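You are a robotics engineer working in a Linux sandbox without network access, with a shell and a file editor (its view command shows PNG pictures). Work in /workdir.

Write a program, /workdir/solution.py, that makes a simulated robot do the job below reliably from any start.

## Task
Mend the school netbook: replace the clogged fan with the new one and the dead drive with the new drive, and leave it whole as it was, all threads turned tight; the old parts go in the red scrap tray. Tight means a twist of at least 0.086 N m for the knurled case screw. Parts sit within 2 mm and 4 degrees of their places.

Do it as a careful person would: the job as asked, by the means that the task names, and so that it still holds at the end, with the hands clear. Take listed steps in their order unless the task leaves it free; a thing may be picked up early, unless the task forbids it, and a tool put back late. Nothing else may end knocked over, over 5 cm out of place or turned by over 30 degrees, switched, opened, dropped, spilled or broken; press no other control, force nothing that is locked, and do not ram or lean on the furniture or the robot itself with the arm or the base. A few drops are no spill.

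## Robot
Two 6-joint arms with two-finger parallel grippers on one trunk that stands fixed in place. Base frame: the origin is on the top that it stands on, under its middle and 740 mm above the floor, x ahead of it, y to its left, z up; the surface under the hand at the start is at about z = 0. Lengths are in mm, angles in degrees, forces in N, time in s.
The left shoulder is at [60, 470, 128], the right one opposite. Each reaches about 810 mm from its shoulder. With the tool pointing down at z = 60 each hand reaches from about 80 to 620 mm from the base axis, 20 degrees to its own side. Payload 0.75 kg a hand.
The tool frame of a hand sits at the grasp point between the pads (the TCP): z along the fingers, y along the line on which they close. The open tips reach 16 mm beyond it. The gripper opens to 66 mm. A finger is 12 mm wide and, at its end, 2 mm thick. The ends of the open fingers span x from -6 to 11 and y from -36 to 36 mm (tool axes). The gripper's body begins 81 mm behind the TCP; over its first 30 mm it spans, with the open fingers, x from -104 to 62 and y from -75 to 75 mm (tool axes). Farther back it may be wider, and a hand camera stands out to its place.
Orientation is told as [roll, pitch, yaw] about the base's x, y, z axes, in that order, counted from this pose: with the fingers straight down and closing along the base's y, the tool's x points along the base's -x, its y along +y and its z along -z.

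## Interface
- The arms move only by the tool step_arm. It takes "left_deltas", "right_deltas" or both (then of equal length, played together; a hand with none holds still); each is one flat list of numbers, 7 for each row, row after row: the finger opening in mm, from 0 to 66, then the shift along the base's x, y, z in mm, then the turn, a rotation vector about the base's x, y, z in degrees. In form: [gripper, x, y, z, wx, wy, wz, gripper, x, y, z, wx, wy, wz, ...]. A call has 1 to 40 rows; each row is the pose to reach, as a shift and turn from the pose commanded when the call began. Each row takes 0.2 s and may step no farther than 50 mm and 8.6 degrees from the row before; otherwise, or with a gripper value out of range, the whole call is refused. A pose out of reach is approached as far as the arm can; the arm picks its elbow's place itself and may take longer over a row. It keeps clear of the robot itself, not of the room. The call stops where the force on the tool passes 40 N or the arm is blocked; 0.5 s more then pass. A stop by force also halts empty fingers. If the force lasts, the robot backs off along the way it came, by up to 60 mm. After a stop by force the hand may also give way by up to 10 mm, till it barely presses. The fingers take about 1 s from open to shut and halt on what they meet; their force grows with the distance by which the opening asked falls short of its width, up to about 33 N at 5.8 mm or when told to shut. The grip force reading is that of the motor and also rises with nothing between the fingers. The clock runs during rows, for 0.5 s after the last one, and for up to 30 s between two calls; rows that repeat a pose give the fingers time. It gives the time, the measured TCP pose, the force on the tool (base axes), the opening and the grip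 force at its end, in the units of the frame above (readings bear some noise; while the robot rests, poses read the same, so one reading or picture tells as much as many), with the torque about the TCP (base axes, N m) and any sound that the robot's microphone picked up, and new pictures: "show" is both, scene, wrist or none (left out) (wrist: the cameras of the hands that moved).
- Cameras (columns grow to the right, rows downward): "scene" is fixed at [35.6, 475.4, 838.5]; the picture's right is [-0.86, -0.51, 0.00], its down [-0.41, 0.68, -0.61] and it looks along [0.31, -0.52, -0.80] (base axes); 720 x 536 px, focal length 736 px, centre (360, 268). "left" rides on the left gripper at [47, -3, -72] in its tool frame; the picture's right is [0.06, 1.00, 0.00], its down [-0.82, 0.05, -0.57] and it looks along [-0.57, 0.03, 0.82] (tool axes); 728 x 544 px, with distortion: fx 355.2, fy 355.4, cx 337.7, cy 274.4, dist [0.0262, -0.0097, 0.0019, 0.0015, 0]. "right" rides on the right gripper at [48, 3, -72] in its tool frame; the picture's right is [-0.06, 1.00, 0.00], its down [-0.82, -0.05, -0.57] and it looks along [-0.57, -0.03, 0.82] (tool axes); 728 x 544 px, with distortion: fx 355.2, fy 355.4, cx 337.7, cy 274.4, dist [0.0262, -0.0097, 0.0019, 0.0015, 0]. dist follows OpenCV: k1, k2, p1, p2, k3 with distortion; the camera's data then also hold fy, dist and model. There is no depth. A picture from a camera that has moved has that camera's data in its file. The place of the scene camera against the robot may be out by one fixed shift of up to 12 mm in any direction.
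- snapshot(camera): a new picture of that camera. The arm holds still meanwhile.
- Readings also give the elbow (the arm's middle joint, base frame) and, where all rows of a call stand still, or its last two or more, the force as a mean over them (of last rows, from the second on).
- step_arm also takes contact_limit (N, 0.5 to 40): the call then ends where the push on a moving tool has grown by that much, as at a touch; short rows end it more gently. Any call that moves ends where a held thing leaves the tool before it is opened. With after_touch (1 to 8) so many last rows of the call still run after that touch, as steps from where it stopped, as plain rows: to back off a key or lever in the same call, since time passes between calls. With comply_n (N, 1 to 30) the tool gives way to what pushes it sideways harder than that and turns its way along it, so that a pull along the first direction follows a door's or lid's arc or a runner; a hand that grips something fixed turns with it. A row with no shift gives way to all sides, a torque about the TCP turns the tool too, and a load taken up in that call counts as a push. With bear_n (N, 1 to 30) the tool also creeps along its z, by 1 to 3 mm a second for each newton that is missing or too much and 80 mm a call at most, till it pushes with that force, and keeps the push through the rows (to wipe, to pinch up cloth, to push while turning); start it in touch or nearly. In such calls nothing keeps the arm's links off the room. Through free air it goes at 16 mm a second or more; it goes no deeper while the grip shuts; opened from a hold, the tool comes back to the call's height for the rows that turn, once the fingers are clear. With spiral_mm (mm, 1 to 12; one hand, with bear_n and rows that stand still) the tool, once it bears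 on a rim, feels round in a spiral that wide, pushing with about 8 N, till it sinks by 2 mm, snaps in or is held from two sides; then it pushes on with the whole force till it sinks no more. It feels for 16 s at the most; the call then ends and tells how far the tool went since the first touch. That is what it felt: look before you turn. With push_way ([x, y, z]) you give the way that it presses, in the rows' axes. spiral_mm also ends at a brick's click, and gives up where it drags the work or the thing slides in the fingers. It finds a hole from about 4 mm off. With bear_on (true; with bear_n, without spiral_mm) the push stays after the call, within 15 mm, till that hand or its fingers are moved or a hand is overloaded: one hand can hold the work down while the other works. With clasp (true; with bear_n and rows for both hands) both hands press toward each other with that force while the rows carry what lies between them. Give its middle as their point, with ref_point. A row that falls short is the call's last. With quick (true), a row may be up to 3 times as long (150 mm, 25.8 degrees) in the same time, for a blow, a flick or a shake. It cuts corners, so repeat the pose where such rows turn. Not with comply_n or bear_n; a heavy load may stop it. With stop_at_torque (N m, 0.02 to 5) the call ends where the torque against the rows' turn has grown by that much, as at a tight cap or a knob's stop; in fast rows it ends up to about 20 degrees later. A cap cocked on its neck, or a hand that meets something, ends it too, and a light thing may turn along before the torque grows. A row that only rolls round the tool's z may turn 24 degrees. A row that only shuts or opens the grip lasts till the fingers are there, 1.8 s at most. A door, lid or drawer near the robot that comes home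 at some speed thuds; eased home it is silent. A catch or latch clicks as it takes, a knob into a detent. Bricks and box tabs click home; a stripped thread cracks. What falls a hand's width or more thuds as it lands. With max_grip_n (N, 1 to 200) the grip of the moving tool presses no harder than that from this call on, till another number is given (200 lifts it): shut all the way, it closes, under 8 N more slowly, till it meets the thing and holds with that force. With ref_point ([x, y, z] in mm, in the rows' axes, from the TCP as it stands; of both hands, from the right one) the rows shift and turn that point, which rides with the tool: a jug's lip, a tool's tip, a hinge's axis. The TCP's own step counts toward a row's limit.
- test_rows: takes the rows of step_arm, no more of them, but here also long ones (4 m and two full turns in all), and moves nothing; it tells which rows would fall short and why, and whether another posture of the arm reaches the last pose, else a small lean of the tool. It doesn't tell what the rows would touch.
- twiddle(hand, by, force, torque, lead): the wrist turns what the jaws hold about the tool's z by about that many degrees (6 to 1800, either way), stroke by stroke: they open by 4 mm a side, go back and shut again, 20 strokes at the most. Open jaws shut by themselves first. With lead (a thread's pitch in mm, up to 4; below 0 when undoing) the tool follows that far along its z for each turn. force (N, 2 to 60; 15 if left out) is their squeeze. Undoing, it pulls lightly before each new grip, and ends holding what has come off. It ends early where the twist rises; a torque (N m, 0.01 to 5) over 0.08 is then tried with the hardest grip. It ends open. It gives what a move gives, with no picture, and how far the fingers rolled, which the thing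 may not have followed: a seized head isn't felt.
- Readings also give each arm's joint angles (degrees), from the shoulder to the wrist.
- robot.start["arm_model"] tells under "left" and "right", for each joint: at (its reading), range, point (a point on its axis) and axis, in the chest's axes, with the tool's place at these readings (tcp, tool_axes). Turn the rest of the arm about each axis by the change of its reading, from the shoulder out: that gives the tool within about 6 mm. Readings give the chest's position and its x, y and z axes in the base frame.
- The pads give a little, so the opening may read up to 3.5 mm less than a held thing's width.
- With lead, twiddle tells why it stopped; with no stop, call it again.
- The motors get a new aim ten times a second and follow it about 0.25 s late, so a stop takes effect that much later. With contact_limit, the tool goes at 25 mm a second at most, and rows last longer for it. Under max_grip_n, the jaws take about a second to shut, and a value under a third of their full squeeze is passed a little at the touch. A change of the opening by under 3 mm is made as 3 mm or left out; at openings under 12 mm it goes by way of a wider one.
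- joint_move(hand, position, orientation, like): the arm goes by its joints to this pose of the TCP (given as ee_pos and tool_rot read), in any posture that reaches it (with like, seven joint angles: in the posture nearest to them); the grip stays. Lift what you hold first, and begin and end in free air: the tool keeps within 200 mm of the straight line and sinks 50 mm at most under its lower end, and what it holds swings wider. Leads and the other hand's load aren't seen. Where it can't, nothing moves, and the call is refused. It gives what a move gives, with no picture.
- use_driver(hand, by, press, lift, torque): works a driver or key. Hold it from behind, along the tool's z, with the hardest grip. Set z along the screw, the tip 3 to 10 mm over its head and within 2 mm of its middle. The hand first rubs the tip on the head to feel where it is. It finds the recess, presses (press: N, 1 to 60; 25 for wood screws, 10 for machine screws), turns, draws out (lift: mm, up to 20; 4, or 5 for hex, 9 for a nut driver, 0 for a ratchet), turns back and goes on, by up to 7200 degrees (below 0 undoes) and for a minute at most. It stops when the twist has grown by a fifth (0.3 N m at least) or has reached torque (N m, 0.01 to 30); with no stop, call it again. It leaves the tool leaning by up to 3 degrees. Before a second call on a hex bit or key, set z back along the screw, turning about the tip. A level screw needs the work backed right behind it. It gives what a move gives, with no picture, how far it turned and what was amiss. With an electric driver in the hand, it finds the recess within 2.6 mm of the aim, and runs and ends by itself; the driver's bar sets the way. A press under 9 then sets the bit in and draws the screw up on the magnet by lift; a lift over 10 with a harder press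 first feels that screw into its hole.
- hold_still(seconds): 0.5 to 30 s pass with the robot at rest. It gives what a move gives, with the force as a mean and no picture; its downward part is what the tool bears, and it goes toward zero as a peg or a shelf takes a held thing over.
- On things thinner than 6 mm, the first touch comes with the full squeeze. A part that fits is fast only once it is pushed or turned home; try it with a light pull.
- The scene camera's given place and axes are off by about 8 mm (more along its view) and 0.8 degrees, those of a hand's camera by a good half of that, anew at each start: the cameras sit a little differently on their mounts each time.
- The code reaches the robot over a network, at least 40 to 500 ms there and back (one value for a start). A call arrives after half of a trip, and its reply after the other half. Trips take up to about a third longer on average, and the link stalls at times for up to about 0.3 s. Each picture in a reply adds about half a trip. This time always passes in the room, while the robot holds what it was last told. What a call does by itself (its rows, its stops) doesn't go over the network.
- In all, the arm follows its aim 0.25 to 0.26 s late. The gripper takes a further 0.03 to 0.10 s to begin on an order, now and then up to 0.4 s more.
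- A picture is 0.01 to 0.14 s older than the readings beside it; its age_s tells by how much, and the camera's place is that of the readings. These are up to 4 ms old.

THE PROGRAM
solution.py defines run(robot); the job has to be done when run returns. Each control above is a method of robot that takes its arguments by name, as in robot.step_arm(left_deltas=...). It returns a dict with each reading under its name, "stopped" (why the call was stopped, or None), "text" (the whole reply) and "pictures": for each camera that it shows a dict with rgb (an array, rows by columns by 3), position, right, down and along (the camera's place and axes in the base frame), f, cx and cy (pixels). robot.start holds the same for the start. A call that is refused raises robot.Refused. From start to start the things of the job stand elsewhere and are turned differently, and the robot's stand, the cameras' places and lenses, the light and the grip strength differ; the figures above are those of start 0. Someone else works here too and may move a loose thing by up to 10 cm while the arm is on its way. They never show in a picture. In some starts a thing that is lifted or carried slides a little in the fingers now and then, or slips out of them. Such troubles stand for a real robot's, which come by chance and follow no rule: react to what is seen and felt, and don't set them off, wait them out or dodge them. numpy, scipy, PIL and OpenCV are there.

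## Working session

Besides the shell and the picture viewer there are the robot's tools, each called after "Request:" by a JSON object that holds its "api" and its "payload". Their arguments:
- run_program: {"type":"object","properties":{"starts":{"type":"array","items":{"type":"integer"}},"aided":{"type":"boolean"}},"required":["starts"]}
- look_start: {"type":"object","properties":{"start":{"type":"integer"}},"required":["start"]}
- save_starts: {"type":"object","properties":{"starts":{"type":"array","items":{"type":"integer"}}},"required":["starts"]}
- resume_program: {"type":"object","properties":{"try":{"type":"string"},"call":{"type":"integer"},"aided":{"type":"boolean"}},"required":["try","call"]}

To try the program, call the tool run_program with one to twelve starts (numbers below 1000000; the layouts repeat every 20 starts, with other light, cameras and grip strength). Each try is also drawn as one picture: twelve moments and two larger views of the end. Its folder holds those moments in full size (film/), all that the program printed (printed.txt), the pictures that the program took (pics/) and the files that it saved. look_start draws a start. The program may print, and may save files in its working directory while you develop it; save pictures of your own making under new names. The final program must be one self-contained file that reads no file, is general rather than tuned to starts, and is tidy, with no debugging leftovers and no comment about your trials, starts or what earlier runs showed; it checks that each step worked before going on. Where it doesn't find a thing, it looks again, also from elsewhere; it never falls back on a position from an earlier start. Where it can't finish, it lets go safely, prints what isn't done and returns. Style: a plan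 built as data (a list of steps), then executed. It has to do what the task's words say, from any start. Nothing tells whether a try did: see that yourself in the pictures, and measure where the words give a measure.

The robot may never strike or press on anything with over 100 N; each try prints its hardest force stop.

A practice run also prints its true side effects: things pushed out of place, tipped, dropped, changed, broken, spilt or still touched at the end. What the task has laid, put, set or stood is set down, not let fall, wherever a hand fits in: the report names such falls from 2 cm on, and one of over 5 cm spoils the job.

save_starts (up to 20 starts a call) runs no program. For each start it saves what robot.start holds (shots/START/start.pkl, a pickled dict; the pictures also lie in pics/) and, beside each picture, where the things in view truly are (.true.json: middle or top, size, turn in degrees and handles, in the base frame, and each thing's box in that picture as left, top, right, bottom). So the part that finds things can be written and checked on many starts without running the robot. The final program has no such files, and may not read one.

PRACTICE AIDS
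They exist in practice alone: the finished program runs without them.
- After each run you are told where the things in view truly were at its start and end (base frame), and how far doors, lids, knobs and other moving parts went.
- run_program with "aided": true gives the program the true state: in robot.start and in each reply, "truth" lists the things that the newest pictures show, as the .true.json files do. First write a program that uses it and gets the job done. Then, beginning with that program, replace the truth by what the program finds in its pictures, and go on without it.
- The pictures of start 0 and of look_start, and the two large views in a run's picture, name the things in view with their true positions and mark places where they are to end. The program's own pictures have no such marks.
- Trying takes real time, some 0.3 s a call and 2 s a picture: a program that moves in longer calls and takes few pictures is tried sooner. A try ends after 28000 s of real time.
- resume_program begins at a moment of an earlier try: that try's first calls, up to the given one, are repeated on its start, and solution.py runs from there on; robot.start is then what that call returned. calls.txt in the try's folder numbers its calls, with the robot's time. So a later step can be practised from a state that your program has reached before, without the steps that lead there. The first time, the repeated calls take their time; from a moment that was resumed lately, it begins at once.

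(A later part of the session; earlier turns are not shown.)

View /workdir/v/a.png

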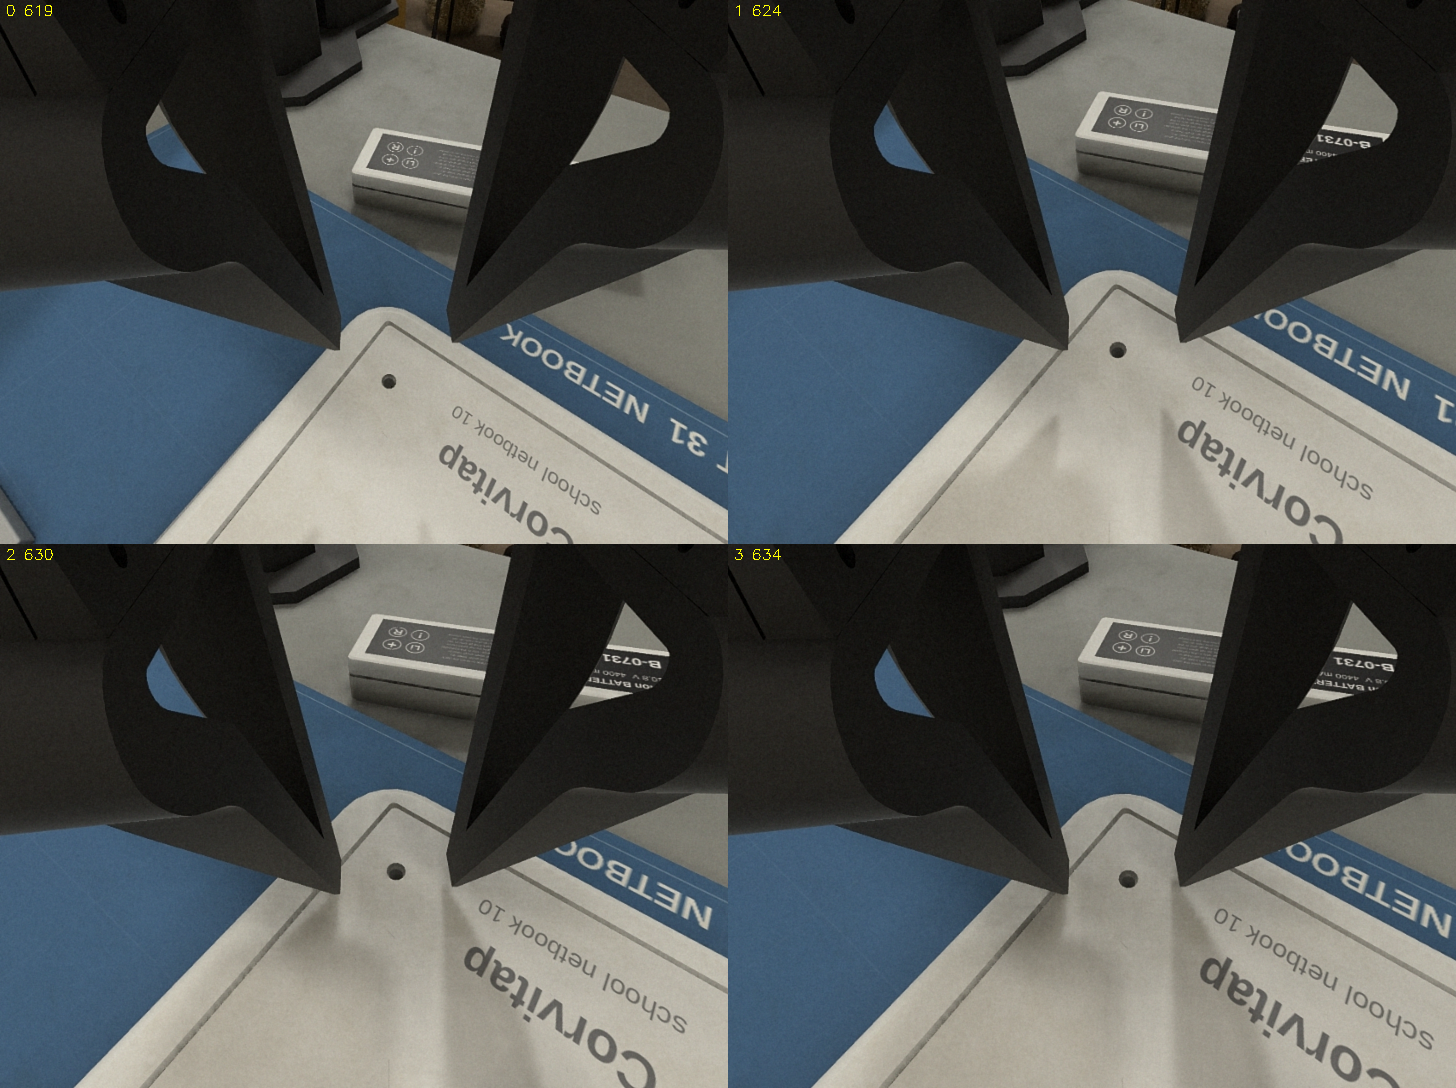

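```bash
cd /workdir && sed -n 66,80p runs/013_start3/printed.txt | cut -c1-220; python3 - <<'E'
import pickle,numpy as np
L=pickle.load(open('runs/013_start3/log.pkl','rb'))
N=np.array([345,-45,0]); last=None
for i,(n,k,r) in enumerate(L):
    tr=[(t['name'][:5],(np.array(t['centre'])-N).astype(int).tolist(),int(t['yaw']),t['tilt']) for t in r.get('truth',[]) if 'centre' in t and ('screw' in t['name'] or 'cover' in t['name'])]
    if 524<i+309<550 and tr!=last: print(i+309,n[:5],r.get('right_ee_pos'),r.get('heard'),tr)
    last=tr
E
```

```text
   no fix #32
[530] in hand R w 15.1 cover [ -68.8 -266.9   21.6   -0.4    1.1    0.1] T[-69, -268, 29]y0t0 True [ 0.5  0.1  0.1 -0.0  0.0 -0.2]
[532] in hand R w 15.1 cover [-25.9  -4.1  59.4  -1.2   0.6  -0.1] T[-27, -5, 67]y0t1 True [-0.0 -0.1 -0.0  0.0  0.0 -0.1]
-- off (0, 0)
[534] in hand R w 15.1 cover [-26.0   0.8  54.5   0.5   0.5  -0.2] T[-25, -1, 60]y-1t1 True [-1.3  0.7  2.5  0.7  0.3 -0.4]
   observer 0.66 177 [-0.3  3.9 -2.5 -0.6 -0.2 -1.0] netbook [-0.7  2.6 -0.5 -0.0  0.0  0.1]
   !! [536] thud 
   !! [537] thud 
   settle True 3 [ 0.2  0.3  0.4 -0.0  0.3 -0.0]
     drag -3.6/-1(0.6,-0.4) -2.8/-1(0.6,-0.4) -2.7/1(0.6,-0.4) -2.7/4(0.5,-0.4) -2.7/7(0.3,-0.6) -2.7/11(0.1,-0.8)
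[544] in? R w 15.1 cover [-23.5   1.8  49.1   0.1   0.0  -0.1] T[-23, 0, 54]y0t0 [ 0.1 -0.8 -1.7 -0.0  0.0  0.1]
[545] in hand R w 15.1 cover [-22.3   1.4  47.8  -0.2  -0.1   0.0] T[-23, 0, 54]y0t0 True [ 1.3 -0.4 -1.4 -0.3 -0.1  0.1]
-- off (1.5, 0)
[547] in hand R w 15.1 cover [-22.4   1.0  51.8  -0.8   0.7  -0.1] T[-23, 0, 59]y0t0 True [-0.4 -0.2 -1.0 -0.4  0.6 -0.2]
   observer 0.8 178 [ 0.3  4.7 -0.6  0.8  0.3  0.5] netbook [ 0.0  0.0  0.0 -0.0 -0.0  0.0]
528 step_ [276.1, -317.8, 33.3] None [('servi', [-68, -266, 19], -90, 0), ('knurl', [-113, -163, 22], -66, 0), ('knurl', [-113, -370, 22], -69, 0)]
529 step_ [274.4, -318.8, 43.7] None [('servi', [-70, -267, 29], -90, 0), ('knurl', [-113, -163, 26], -66, 0), ('knurl', [-112, -369, 27], -69, 0)]
530 snaps None None [('servi', [-69, -267, 29], -90, 0), ('knurl', [-113, -163, 26], -66, 0), ('knurl', [-112, -369, 27], -69, 0)]
531 step_ [320.6, -61.5, 82.9] None [('servi', [-27, -4, 67], -90, 1), ('knurl', [-70, 100, 63], -66, 1), ('knurl', [-70, -106, 66], -69, 1)]
533 step_ [322.0, -57.6, 75.1] None [('servi', [-25, 0, 60], -91, 1), ('knurl', [-52, 307, 21], 82, 90), ('knurl', [18, -488, 18], 39, 66)]
534 snaps None None [('servi', [-25, 0, 60], -91, 1), ('knurl', [-42, 382, 21], -98, 90), ('knurl', [-23, -580, 14], 180, 153)]
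535 snaps None None [('servi', [-25, 0, 59], -91, 1), ('knurl', [39, 481, 9], -138, 90), ('knurl', [-27, -580, 10], 171, 180)]
536 step_ [324.6, -56.8, 72.1] thud [('servi', [-22, 1, 57], -90, 1), ('knurl', [207, 605, -617], -3, 75), ('knurl', [-27, -580, 10], 171, 180)]
537 step_ [324.1, -57.4, 71.7] thud [('servi', [-23, 0, 56], -90, 1), ('knurl', [271, 588, -661], 149, 90), ('knurl', [-27, -580, 10], 171, 180)]
538 step_ [324.1, -57.8, 72.5] None [('servi', [-23, 0, 57], -90, 1), ('knurl', [264, 592, -661], 149, 90), ('knurl', [-27, -580, 10], 171, 180)]
539 step_ [323.8, -57.1, 70.6] None [('servi', [-23, 1, 55], -90, 1), ('knurl', [264, 592, -661], 149, 90), ('knurl', [-27, -580, 10], 171, 180)]
540 step_ [323.8, -57.1, 69.8] None [('servi', [-24, 1, 54], -90, 0), ('knurl', [264, 592, -661], 149, 90), ('knurl', [-27, -580, 10], 171, 180)]
542 step_ [323.9, -57.0, 69.7] None [('servi', [-23, 1, 54], -90, 0), ('knurl', [264, 592, -661], 149, 90), ('knurl', [-27, -580, 10], 171, 180)]
546 step_ [324.4, -56.7, 74.8] None [('servi', [-23, 1, 59], -90, 0), ('knurl', [264, 592, -661], 149, 90), ('knurl', [-27, -580, 10], 171, 180)]
548 snaps None None [('servi', [-23, 1, 60], -90, 0), ('knurl', [264, 592, -661], 149, 90), ('knurl', [-27, -580, 10], 171, 180)]
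549 step_ [326.0, -56.4, 77.7] None [('servi', [-21, 2, 63], -90, 1), ('knurl', [264, 592, -661], 149, 90), ('knurl', [-27, -580, 10], 171, 180)]
```

```bash
cd /workdir && ls && wc -l src/*.py dev/*.py
```

```text
dev
mk.sh
pics
runs
shots
solution.py
src
start0
v
    81 src/10_geom.py
   243 src/20_vision.py
    50 src/30_model.py
   323 src/40_arm.py
    94 src/50_things.py
    88 src/60_bench.py
   172 src/70_handling.py
    32 dev/ba.py
    37 dev/base0.py
    25 dev/e1.py
    35 dev/e2.py
    38 dev/f1.py
    30 dev/f2.py
    33 dev/f3.py
    54 dev/f4.py
    67 dev/h.py
    10 dev/k1.py
    16 dev/k10.py
    28 dev/k11.py
    17 dev/k12.py
    52 dev/k2.py
    16 dev/k3.py
    10 dev/k4.py
    15 dev/k5.py
    22 dev/k6.py
    23 dev/k7.py
     7 dev/k8.py
     7 dev/k9.py
    17 dev/kin.py
    42 dev/lib.py
    21 dev/m1.py
    12 dev/m2.py
    41 dev/m3.py
    36 dev/m4.py
    35 dev/m5.py
    19 dev/mont.py
     8 dev/o1.py
    12 dev/s0.py
    19 dev/s1.py
     8 dev/t1.py
     9 dev/v1.py
    60 dev/x0.py
    33 dev/x1.py
    24 dev/x2.py
    46 dev/x3.py
    39 dev/x4.py
    49 dev/x5.py
    62 dev/x6.py
    20 dev/y1.py
    24 dev/y2.py
    25 dev/y3.py
  2286 total
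```

```bash
cd /workdir && cat src/10_geom.py src/20_vision.py src/30_model.py
```

```text
import itertools

import cv2
import numpy as np
from scipy.ndimage import gaussian_filter1d, maximum_filter1d
from scipy.spatial.transform import Rotation

# ---------------------------------------------------------------- geometry
# Poses are 4x4 matrices in mm. A twist is [shift in mm, rotation vector in degrees].

DOWN = np.diag([-1.0, 1.0, -1.0])


def turn(vector):
    return Rotation.from_rotvec(np.radians(np.asarray(vector, float))).as_matrix()


def turn_vector(matrix):
    return np.degrees(Rotation.from_matrix(matrix).as_rotvec())


def pose(position=(0, 0, 0), matrix=None):
    result = np.eye(4)
    result[:3, 3] = position
    if matrix is not None:
        result[:3, :3] = matrix
    return result


def flat(x, y, z=0.0, yaw=0.0):
    return pose((x, y, z), turn((0, 0, yaw)))


def inv(a):
    return pose(-a[:3, :3].T @ a[:3, 3], a[:3, :3].T)


def moved(a, points):
    return np.asarray(points, float) @ a[:3, :3].T + a[:3, 3]


def from_twist(twist):
    return pose(twist[:3], turn(twist[3:]))


def to_twist(a):
    return np.r_[a[:3, 3], turn_vector(a[:3, :3])]


def heading(a):
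    return np.degrees(np.arctan2(a[1, 0], a[0, 0]))


def tilt(a):
    return np.degrees(np.arccos(np.clip(a[2, 2], -1, 1)))


def wrap(angle, period=360.0):
    return (angle + period / 2) % period - period / 2


def skew(v):
    return np.array([[0, -v[2], v[1]], [v[2], 0, -v[0]], [-v[1], v[0], 0.0]])


def adjoint(a):
    """Carries a twist from the frame a into the frame in which a is given."""
    result = np.zeros((6, 6))
    result[:3, :3] = result[3:, 3:] = a[:3, :3]
    result[:3, 3:] = skew(a[:3, 3]) @ a[:3, :3] * np.pi / 180
    return result


def spread(shift, angle, frame=None):
    """Covariance of a twist with these standard deviations in the given frame."""
    cov = np.diag(np.r_[np.broadcast_to(shift, 3), np.broadcast_to(angle, 3)].astype(float) ** 2)
    return cov if frame is None else carried(cov, frame)


def carried(cov, frame):
    return adjoint(frame) @ cov @ adjoint(frame).T


# ---------------------------------------------------------------- fitting outlines to pictures
# An outline is an array with a row for each sample: point, tangent, kind, slack in mm.
# Seen from above, what the kind names lies on the left of the tangent.

LIGHT, DARK, BLUE, RED, GREEN, GROOVE, STRIPE, ANY = range(8)


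def line(a, b, kind, slack=0.1, step=3.0):
    a, b = np.array(a, float), np.array(b, float)
    length = np.linalg.norm(b - a)
    count = max(1, int(length / step))
    rows = np.empty((count, 8))
    rows[:, :3] = a + np.outer((np.arange(count) + 0.5) / count, b - a)
    rows[:, 3:] = [*(b - a) / length, kind, slack]
    return rows


def box(x0, x1, y0, y1, z, kind, slack=0.1, step=3.0, corner=1.0, sides="nrfl"):
    """A level rectangle with the kind inside; its sides are near, right, far and left."""
    ends = {"n": ((x0, y1 - corner), (x0, y0 + corner)), "r": ((x0 + corner, y0), (x1 - corner, y0)),
            "f": ((x1, y0 + corner), (x1, y1 - corner)), "l": ((x1 - corner, y1), (x0 + corner, y1))}
    return np.vstack([line((*ends[s][0], z), (*ends[s][1], z), kind, slack, step) for s in sides])


def ring(x, y, z, radius, kind, slack=0.1, count=20):
    angle = np.arange(count) * 2 * np.pi / count
    c, s, one = np.cos(angle), np.sin(angle), np.ones(count)
    return np.c_[x + radius * c, y + radius * s, z * one, -s, c, 0 * one, kind * one, slack * one]


def placed(a, outline):
    return np.c_[moved(a, outline[:, :3]), outline[:, 3:6] @ a[:3, :3].T, outline[:, 6:]]


class View:
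    """One picture, with its lens and a mask of what hides the work."""

    def __init__(self, picture):
        self.rgb = np.asarray(picture["rgb"])[..., :3]
        self.focal = np.array([picture["f"], picture.get("fy", picture["f"])], float)
        self.centre = np.array([picture["cx"], picture["cy"]], float) - 0.5
        self.dist = np.array(picture.get("dist", np.zeros(5)), float)
        self.told = pose(picture["position"], Rotation.from_matrix(
            np.c_[picture["right"], picture["down"], picture["along"]]).as_matrix())
        self.smooth = cv2.GaussianBlur(self.rgb.astype(np.float32), (0, 0), 0.6)
        self.hidden = np.zeros(self.rgb.shape[:2], np.uint8)

    def project(self, points):
        xy = points[..., :2] / np.maximum(points[..., 2:], 1.0)
        xy = np.clip(xy, -1.8, 1.8)
        x, y = xy[..., 0], xy[..., 1]
        k1, k2, p1, p2, k3 = self.dist
        r2 = x * x + y * y
        radial = 1 + r2 * (k1 + r2 * (k2 + r2 * k3))
        bent = np.stack([x * radial + 2 * p1 * x * y + p2 * (r2 + 2 * x * x),
                         y * radial + p1 * (r2 + 2 * y * y) + 2 * p2 * x * y], -1)
        return bent * self.focal + self.centre

    def rays(self, pixels):
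        matrix = np.array([[self.focal[0], 0, self.centre[0]], [0, self.focal[1], self.centre[1]], [0, 0, 1]])
        xy = cv2.undistortPoints(np.asarray(pixels, float).reshape(-1, 1, 2), matrix, self.dist)[:, 0]
        return np.c_[xy, np.ones(len(xy))]

    def sample(self, pixels, image=None):
        pixels = pixels.astype(np.float32)
        return cv2.remap(self.smooth if image is None else image, pixels[..., 0], pixels[..., 1],
                         cv2.INTER_LINEAR, borderMode=cv2.BORDER_REPLICATE)

    def clear(self, pixels):
        rows, cols = self.hidden.shape
        u, v = np.rint(pixels[..., 0]).astype(int), np.rint(pixels[..., 1]).astype(int)
        inside = (u > 1) & (u < cols - 2) & (v > 1) & (v < rows - 2)
        return inside & (self.hidden[np.clip(v, 0, rows - 1), np.clip(u, 0, cols - 1)] == 0)

    def silhouette(self, points, margin):
        """Mask of a convex body, given by points in the camera's frame."""
        mask = np.zeros_like(self.hidden)
        i, j = np.triu_indices(len(points), 1)
        share = np.linspace(0, 1, 12)[:, None, None]
        cloud = (points[i] * share + points[j] * (1 - share)).reshape(-1, 3)
        cloud = cloud[cloud[:, 2] > 5]
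        if len(cloud) > 2:
            hull = cv2.convexHull(np.rint(self.project(cloud)).astype(np.int32))
            cv2.fillConvexPoly(mask, hull, 1)
            cv2.polylines(mask, [hull], True, 1, max(1, 2 * margin))
        return mask

    def plan(self, camera, xs, ys, z):
        """The level plane at height z, resampled on a grid; and where it is seen."""
        grid = np.stack(np.meshgrid(xs, ys, [z], indexing="ij"), -1)[:, :, 0]
        local = moved(inv(camera), grid)
        pixels = self.project(local)
        return self.sample(pixels), self.clear(pixels) & (local[..., 2] > 10)


def across(view, outline, at):
    """Where the samples show, their left-hand normals, and how these pixels move with a twist."""
    points = outline[:, :3]
    local = moved(at, points)
    pixels = view.project(local)
    slope = np.stack([(view.project(local + 0.05 * axis) - pixels) / 0.05 for axis in at[:3, :3].T], -1)
    tangent = np.einsum("nij,nj->ni", slope, outline[:, 3:6])
    tangent /= np.linalg.norm(tangent, axis=1, keepdims=True) + 1e-9
    normal = np.c_[tangent[:, 1], -tangent[:, 0]]
    shift = np.einsum("ni,nij->nj", normal, slope)
    usable = (local[:, 2] > 15) & (np.abs(local[:, :2]).max(1) < 1.3 * local[:, 2]) & view.clear(pixels)
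    return pixels, normal, np.c_[shift, np.cross(points, shift) * np.pi / 180], usable


def responses(view, kinds, pixels, normal, reach):
    """How much each spot along each normal looks like the sample's kind of edge, and its weight in linear light."""
    pad = 5
    offsets = np.arange(-reach - pad, reach + pad + 1)
    spots = pixels[:, None] + offsets[None, :, None] * normal[:, None]
    along = np.c_[normal[:, 1], -normal[:, 0]][:, None]
    rgb = sum(view.sample(spots + k * along) for k in (-2, -1, 0, 1, 2)) / 5
    grey = rgb.mean(-1)
    level = gaussian_filter1d(grey, 2.5, axis=1) + 25
    red, green, blue = rgb.transpose(2, 0, 1)
    channel = np.select([kinds[:, None] == k for k in (DARK, BLUE, RED, GREEN)],
                        [-grey, blue - red, 0.7 * (red - green), 1.5 * (green - red)], grey)
    result = gaussian_filter1d(channel, 0.8, axis=1, order=1) / level
    bend = gaussian_filter1d(grey, 1.1, axis=1, order=2) / level
    slope = gaussian_filter1d(grey, 1.1, axis=1, order=1) / level
    result[kinds == GROOVE] = (2 * bend - 0.7 * np.abs(slope))[kinds == GROOVE]
    result[kinds == STRIPE] = (-4 * bend - 1.4 * np.abs(slope))[kinds == STRIPE]
    result[kinds == ANY] = np.abs(result[kinds == ANY])
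    clear = maximum_filter1d((~view.clear(spots)).astype(np.uint8), 5, axis=1) == 0
    level *= (gaussian_filter1d(grey, 0.8, axis=1) / 100 + 0.1) ** np.where(kinds <= DARK, 0.55, 0)[:, None]
    return np.where(clear, result, 0)[:, pad:-pad], clear[:, pad:-pad], level[:, pad:-pad]


def search(view, outline, at, cov, rng):
    """The twist, within the given spread, that lays the outline on the most edges."""
    pixels, normal, jacobian, usable = across(view, outline, at)
    usable = np.flatnonzero(usable)
    if len(usable) < 6:
        return np.zeros(6)
    usable = usable[np.linspace(0, len(usable) - 1, min(len(usable), 260)).astype(int)]
    root = np.linalg.cholesky(cov + 1e-9 * np.eye(6))
    moves = jacobian[usable] @ root
    width = np.median(np.linalg.norm(moves, axis=1))
    reach = int(np.clip(3.5 * width + 4, 6, 110))
    strength, clear, _ = responses(view, outline[usable, 6], pixels[usable], normal[usable], reach)
    peaks = np.where(strength >= maximum_filter1d(strength, 3, axis=1), np.clip(strength / 0.06, 0, 1), 0)
    offsets = np.arange(-reach, reach + 1)
    distance2 = (offsets[:, None] - offsets[None]) ** 2.0
    index = np.arange(len(usable))
    guesses, blur = rng.standard_normal((2500, 6)) * 1.1, max(width / 3, 1.2)
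    guesses[0] = 0
    scale = np.linalg.inv(np.eye(6) + moves.T @ moves / len(usable) / blur ** 2)
    while True:
        field = (peaks[:, None, :] * np.exp(-distance2 / (2 * blur ** 2)).astype(np.float32)).max(-1)
        field = np.where(clear, field, 0.3)
        landed = np.clip(np.rint(guesses @ moves.T).astype(int) + reach, 0, 2 * reach)
        score = field[index, landed].mean(1) - 0.004 * (guesses ** 2).sum(1)
        best = guesses[np.argsort(-score)[:40]]
        if blur <= 1.2:
            return root @ best[0]
        blur = max(blur * 0.7, 1.19)
        scale = np.linalg.inv(4 * np.eye(6) + 6 * moves.T @ moves / len(usable) / blur ** 2)
        guesses = np.vstack([best, np.repeat(best, 40, 0)
                             + rng.standard_normal((1600, 6)) @ np.linalg.cholesky(scale).T])


def matches(view, outline, at, reach):
    """Offsets of the nearest fitting edges, their Jacobians and deviations; and how many could show."""
    pixels, normal, jacobian, usable = across(view, outline, at)
    index = np.flatnonzero(usable)
    if not len(index):
        return index, np.zeros(0), np.zeros((0, 6)), np.zeros(0), 0
    strength, clear, level = responses(view, outline[index, 6], pixels[index], normal[index], reach + 1)
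    before, here, after = strength[:, :-2], strength[:, 1:-1], strength[:, 2:]
    offsets = np.arange(-reach, reach + 1)
    peak = (here >= before) & (here > after) & (here > 0.018) & clear[:, :-2] & clear[:, 2:]
    best = np.argmax(peak * np.sqrt(np.abs(here)) * np.exp(-0.5 * (offsets / (0.6 * reach)) ** 2), axis=1)
    rows = np.arange(len(index))
    a, b, c = (np.log(np.maximum(strength * level, 0.05))[rows, best + k] for k in range(3))
    found = peak[rows, best]
    offset = offsets[best] + np.clip(0.5 * (a - c) / np.minimum(a - 2 * b + c, -1e-9), -1.2, 1.2)
    per_mm = np.linalg.norm(jacobian[index, :3], axis=1)
    deviation = np.sqrt(0.25 ** 2 + (0.012 / np.maximum(here[rows, best], 0.01)) ** 2 + (outline[index, 7] * per_mm) ** 2)
    return index[found], offset[found], jacobian[index[found]], deviation[found], int(clear[:, reach + 1].sum())


class Fit:
    """An outline laid on a picture: its pose in the camera's frame, and how well it is known."""

    def __init__(self, view, outline, guess, cov, coarse=True):
        rng = np.random.default_rng(0)
        self.at = guess
        if coarse:
            for share in (1.0, 0.09):
                self.at = self.at @ from_twist(search(view, outline, self.at, cov * share, rng))
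        prior = np.linalg.inv(cov + 1e-9 * np.eye(6))
        for reach in (6, 4, 3, 3):
            index, offset, jacobian, deviation, self.shown = matches(view, outline, self.at, reach)
            step, away = np.zeros(6), to_twist(inv(guess) @ self.at)
            for soften in (reach / 2, reach / 3, 1, 1):
                misfit = (offset - jacobian @ step) / deviation
                weight = 1 / (1 + (misfit / (1.5 * soften)) ** 2) ** 2 / deviation ** 2 / 5
                self.information = jacobian.T @ (weight[:, None] * jacobian)
                step = np.linalg.solve(self.information + prior, jacobian.T @ (weight * offset) - prior @ away)
            self.at = self.at @ from_twist(step)
        self.agreeing = index[np.abs(offset - jacobian @ step) < 2.5 * deviation]
        self.share = len(self.agreeing) / max(self.shown, 1)
        self.cov = np.linalg.inv(self.information + prior)


def candidates(view, camera, outline, centre, radius, yaws, count=4, cell=1.5):
    """The level poses around a centre at which the outline meets the most edges, best first."""
    outline = outline[~np.isin(outline[:, 6], (GROOVE, STRIPE))]
    outline = outline[np.linspace(0, len(outline) - 1, min(len(outline), 140)).astype(int)]
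    border = int(np.linalg.norm(outline[:, :2], axis=1).max() / cell) + 2
    half = int(radius / cell)
    steps = np.arange(-half - border, half + border + 1) * cell
    rgb, seen = view.plan(camera, centre[0] + steps, centre[1] + steps, centre[2] + np.median(outline[:, 2]))
    seen = cv2.erode(seen.astype(np.uint8), np.ones((5, 5), np.uint8))
    red, green, blue = cv2.GaussianBlur(rgb, (0, 0), 1.2).transpose(2, 0, 1)
    grey = (red + green + blue) / 3
    slopes = {}
    for kind, channel in ((LIGHT, grey), (DARK, -grey), (ANY, grey), (BLUE, blue - red), (RED, red - green)):
        slope = np.array(np.gradient(channel)) / (grey + 25)
        slopes[kind] = slope * seen / (np.hypot(*slope) + 0.03)
    size, found = 2 * half + 1, []
    for yaw in yaws:
        score = np.zeros((size, size), np.float32)
        for x, y, _, tx, ty, _, kind, _ in placed(flat(0, 0, 0, yaw), outline):
            i, j = border + round(x / cell), border + round(y / cell)
            along_x, along_y = slopes[int(kind)][:, i:i + size, j:j + size]
            response = tx * along_y - ty * along_x
            score += np.abs(response) if kind == ANY else response
        for _ in range(2):
            i, j = np.unravel_index(np.argmax(score), score.shape)
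            found.append((score[i, j], centre[0] + (i - half) * cell, centre[1] + (j - half) * cell, yaw))
            score[max(i - 8, 0):i + 9, max(j - 8, 0):j + 9] = -np.inf
    best = []
    for _, x, y, yaw in sorted(found, reverse=True):
        if len(best) < count and all(np.hypot(x - a, y - b) > 10 or abs(wrap(yaw - c)) > 20 for a, b, c in best):
            best.append((x, y, yaw))
    return [flat(x, y, centre[2], yaw) for x, y, yaw in best]


# ---------------------------------------------------------------- the gripper as its camera sees it

TIP = 15.2


def finger_edges(width, side):
    """Near edge, tip and far edge of one finger's silhouette, as functions of the tool's z."""
    def near(z):
        return np.array([9.26 + 0.208 * (11 - z), side * (width / 2 + 3.79 + 0.43 * (11 - z)), z])

    def far(z):
        return np.array([-2.8 - 0.362 * (11 - z), side * (width / 2 + 0.31 + 0.1 * (11 - z)), z])

    def tip(x):
        return np.array([x, side * (width / 2 - 0.07), TIP])
    return near, tip, far


def finger_outline(width):
    rows = []
    for side in (-1, 1):
        near, tip, far = finger_edges(width, side)
        for a, b, step in ((near(-17), near(10), 1.5), (tip(7), tip(0), 0.5), (far(10), far(-40), 2.0)):
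            rows.append(line(a, b, DARK, 0.02, step) if side > 0 else line(b, a, DARK, 0.02, step))
    return np.vstack(rows)


def finger_mask(view, tool, width):
    mask = np.zeros_like(view.hidden)
    for side in (-1, 1):
        near, tip, far = finger_edges(width, side)
        out = np.array([0, side * 90.0, 0])
        corners = np.array([near(-31) + out, near(-31), near(TIP), tip(8.4), tip(-1.3), far(-75), far(-75) + out])
        rim = np.vstack([np.linspace(a, b, 12) for a, b in zip(corners, np.roll(corners, -1, 0))])
        polygon = np.rint(view.project(moved(tool, rim))).astype(np.int32)
        cv2.fillPoly(mask, [polygon], 1)
        cv2.polylines(mask, [polygon], True, 1, 5)
    return mask


def behind(eye, points, frame, bounds):
    """Which points a box, given by its bounds in a frame, hides from the eye."""
    eye, points = moved(inv(frame), eye), moved(inv(frame), points)
    way = points - eye
    way = np.where(np.abs(way) < 1e-6, 1e-6, way)
    hits = (np.reshape(bounds, (3, 2)).T[:, None] - eye) / way
    enter, leave = hits.min(0).max(1), hits.max(0).min(1)
    return (enter < leave) & (leave > 0) & (enter < 1 - 0.3 / np.linalg.norm(way, axis=1))
```

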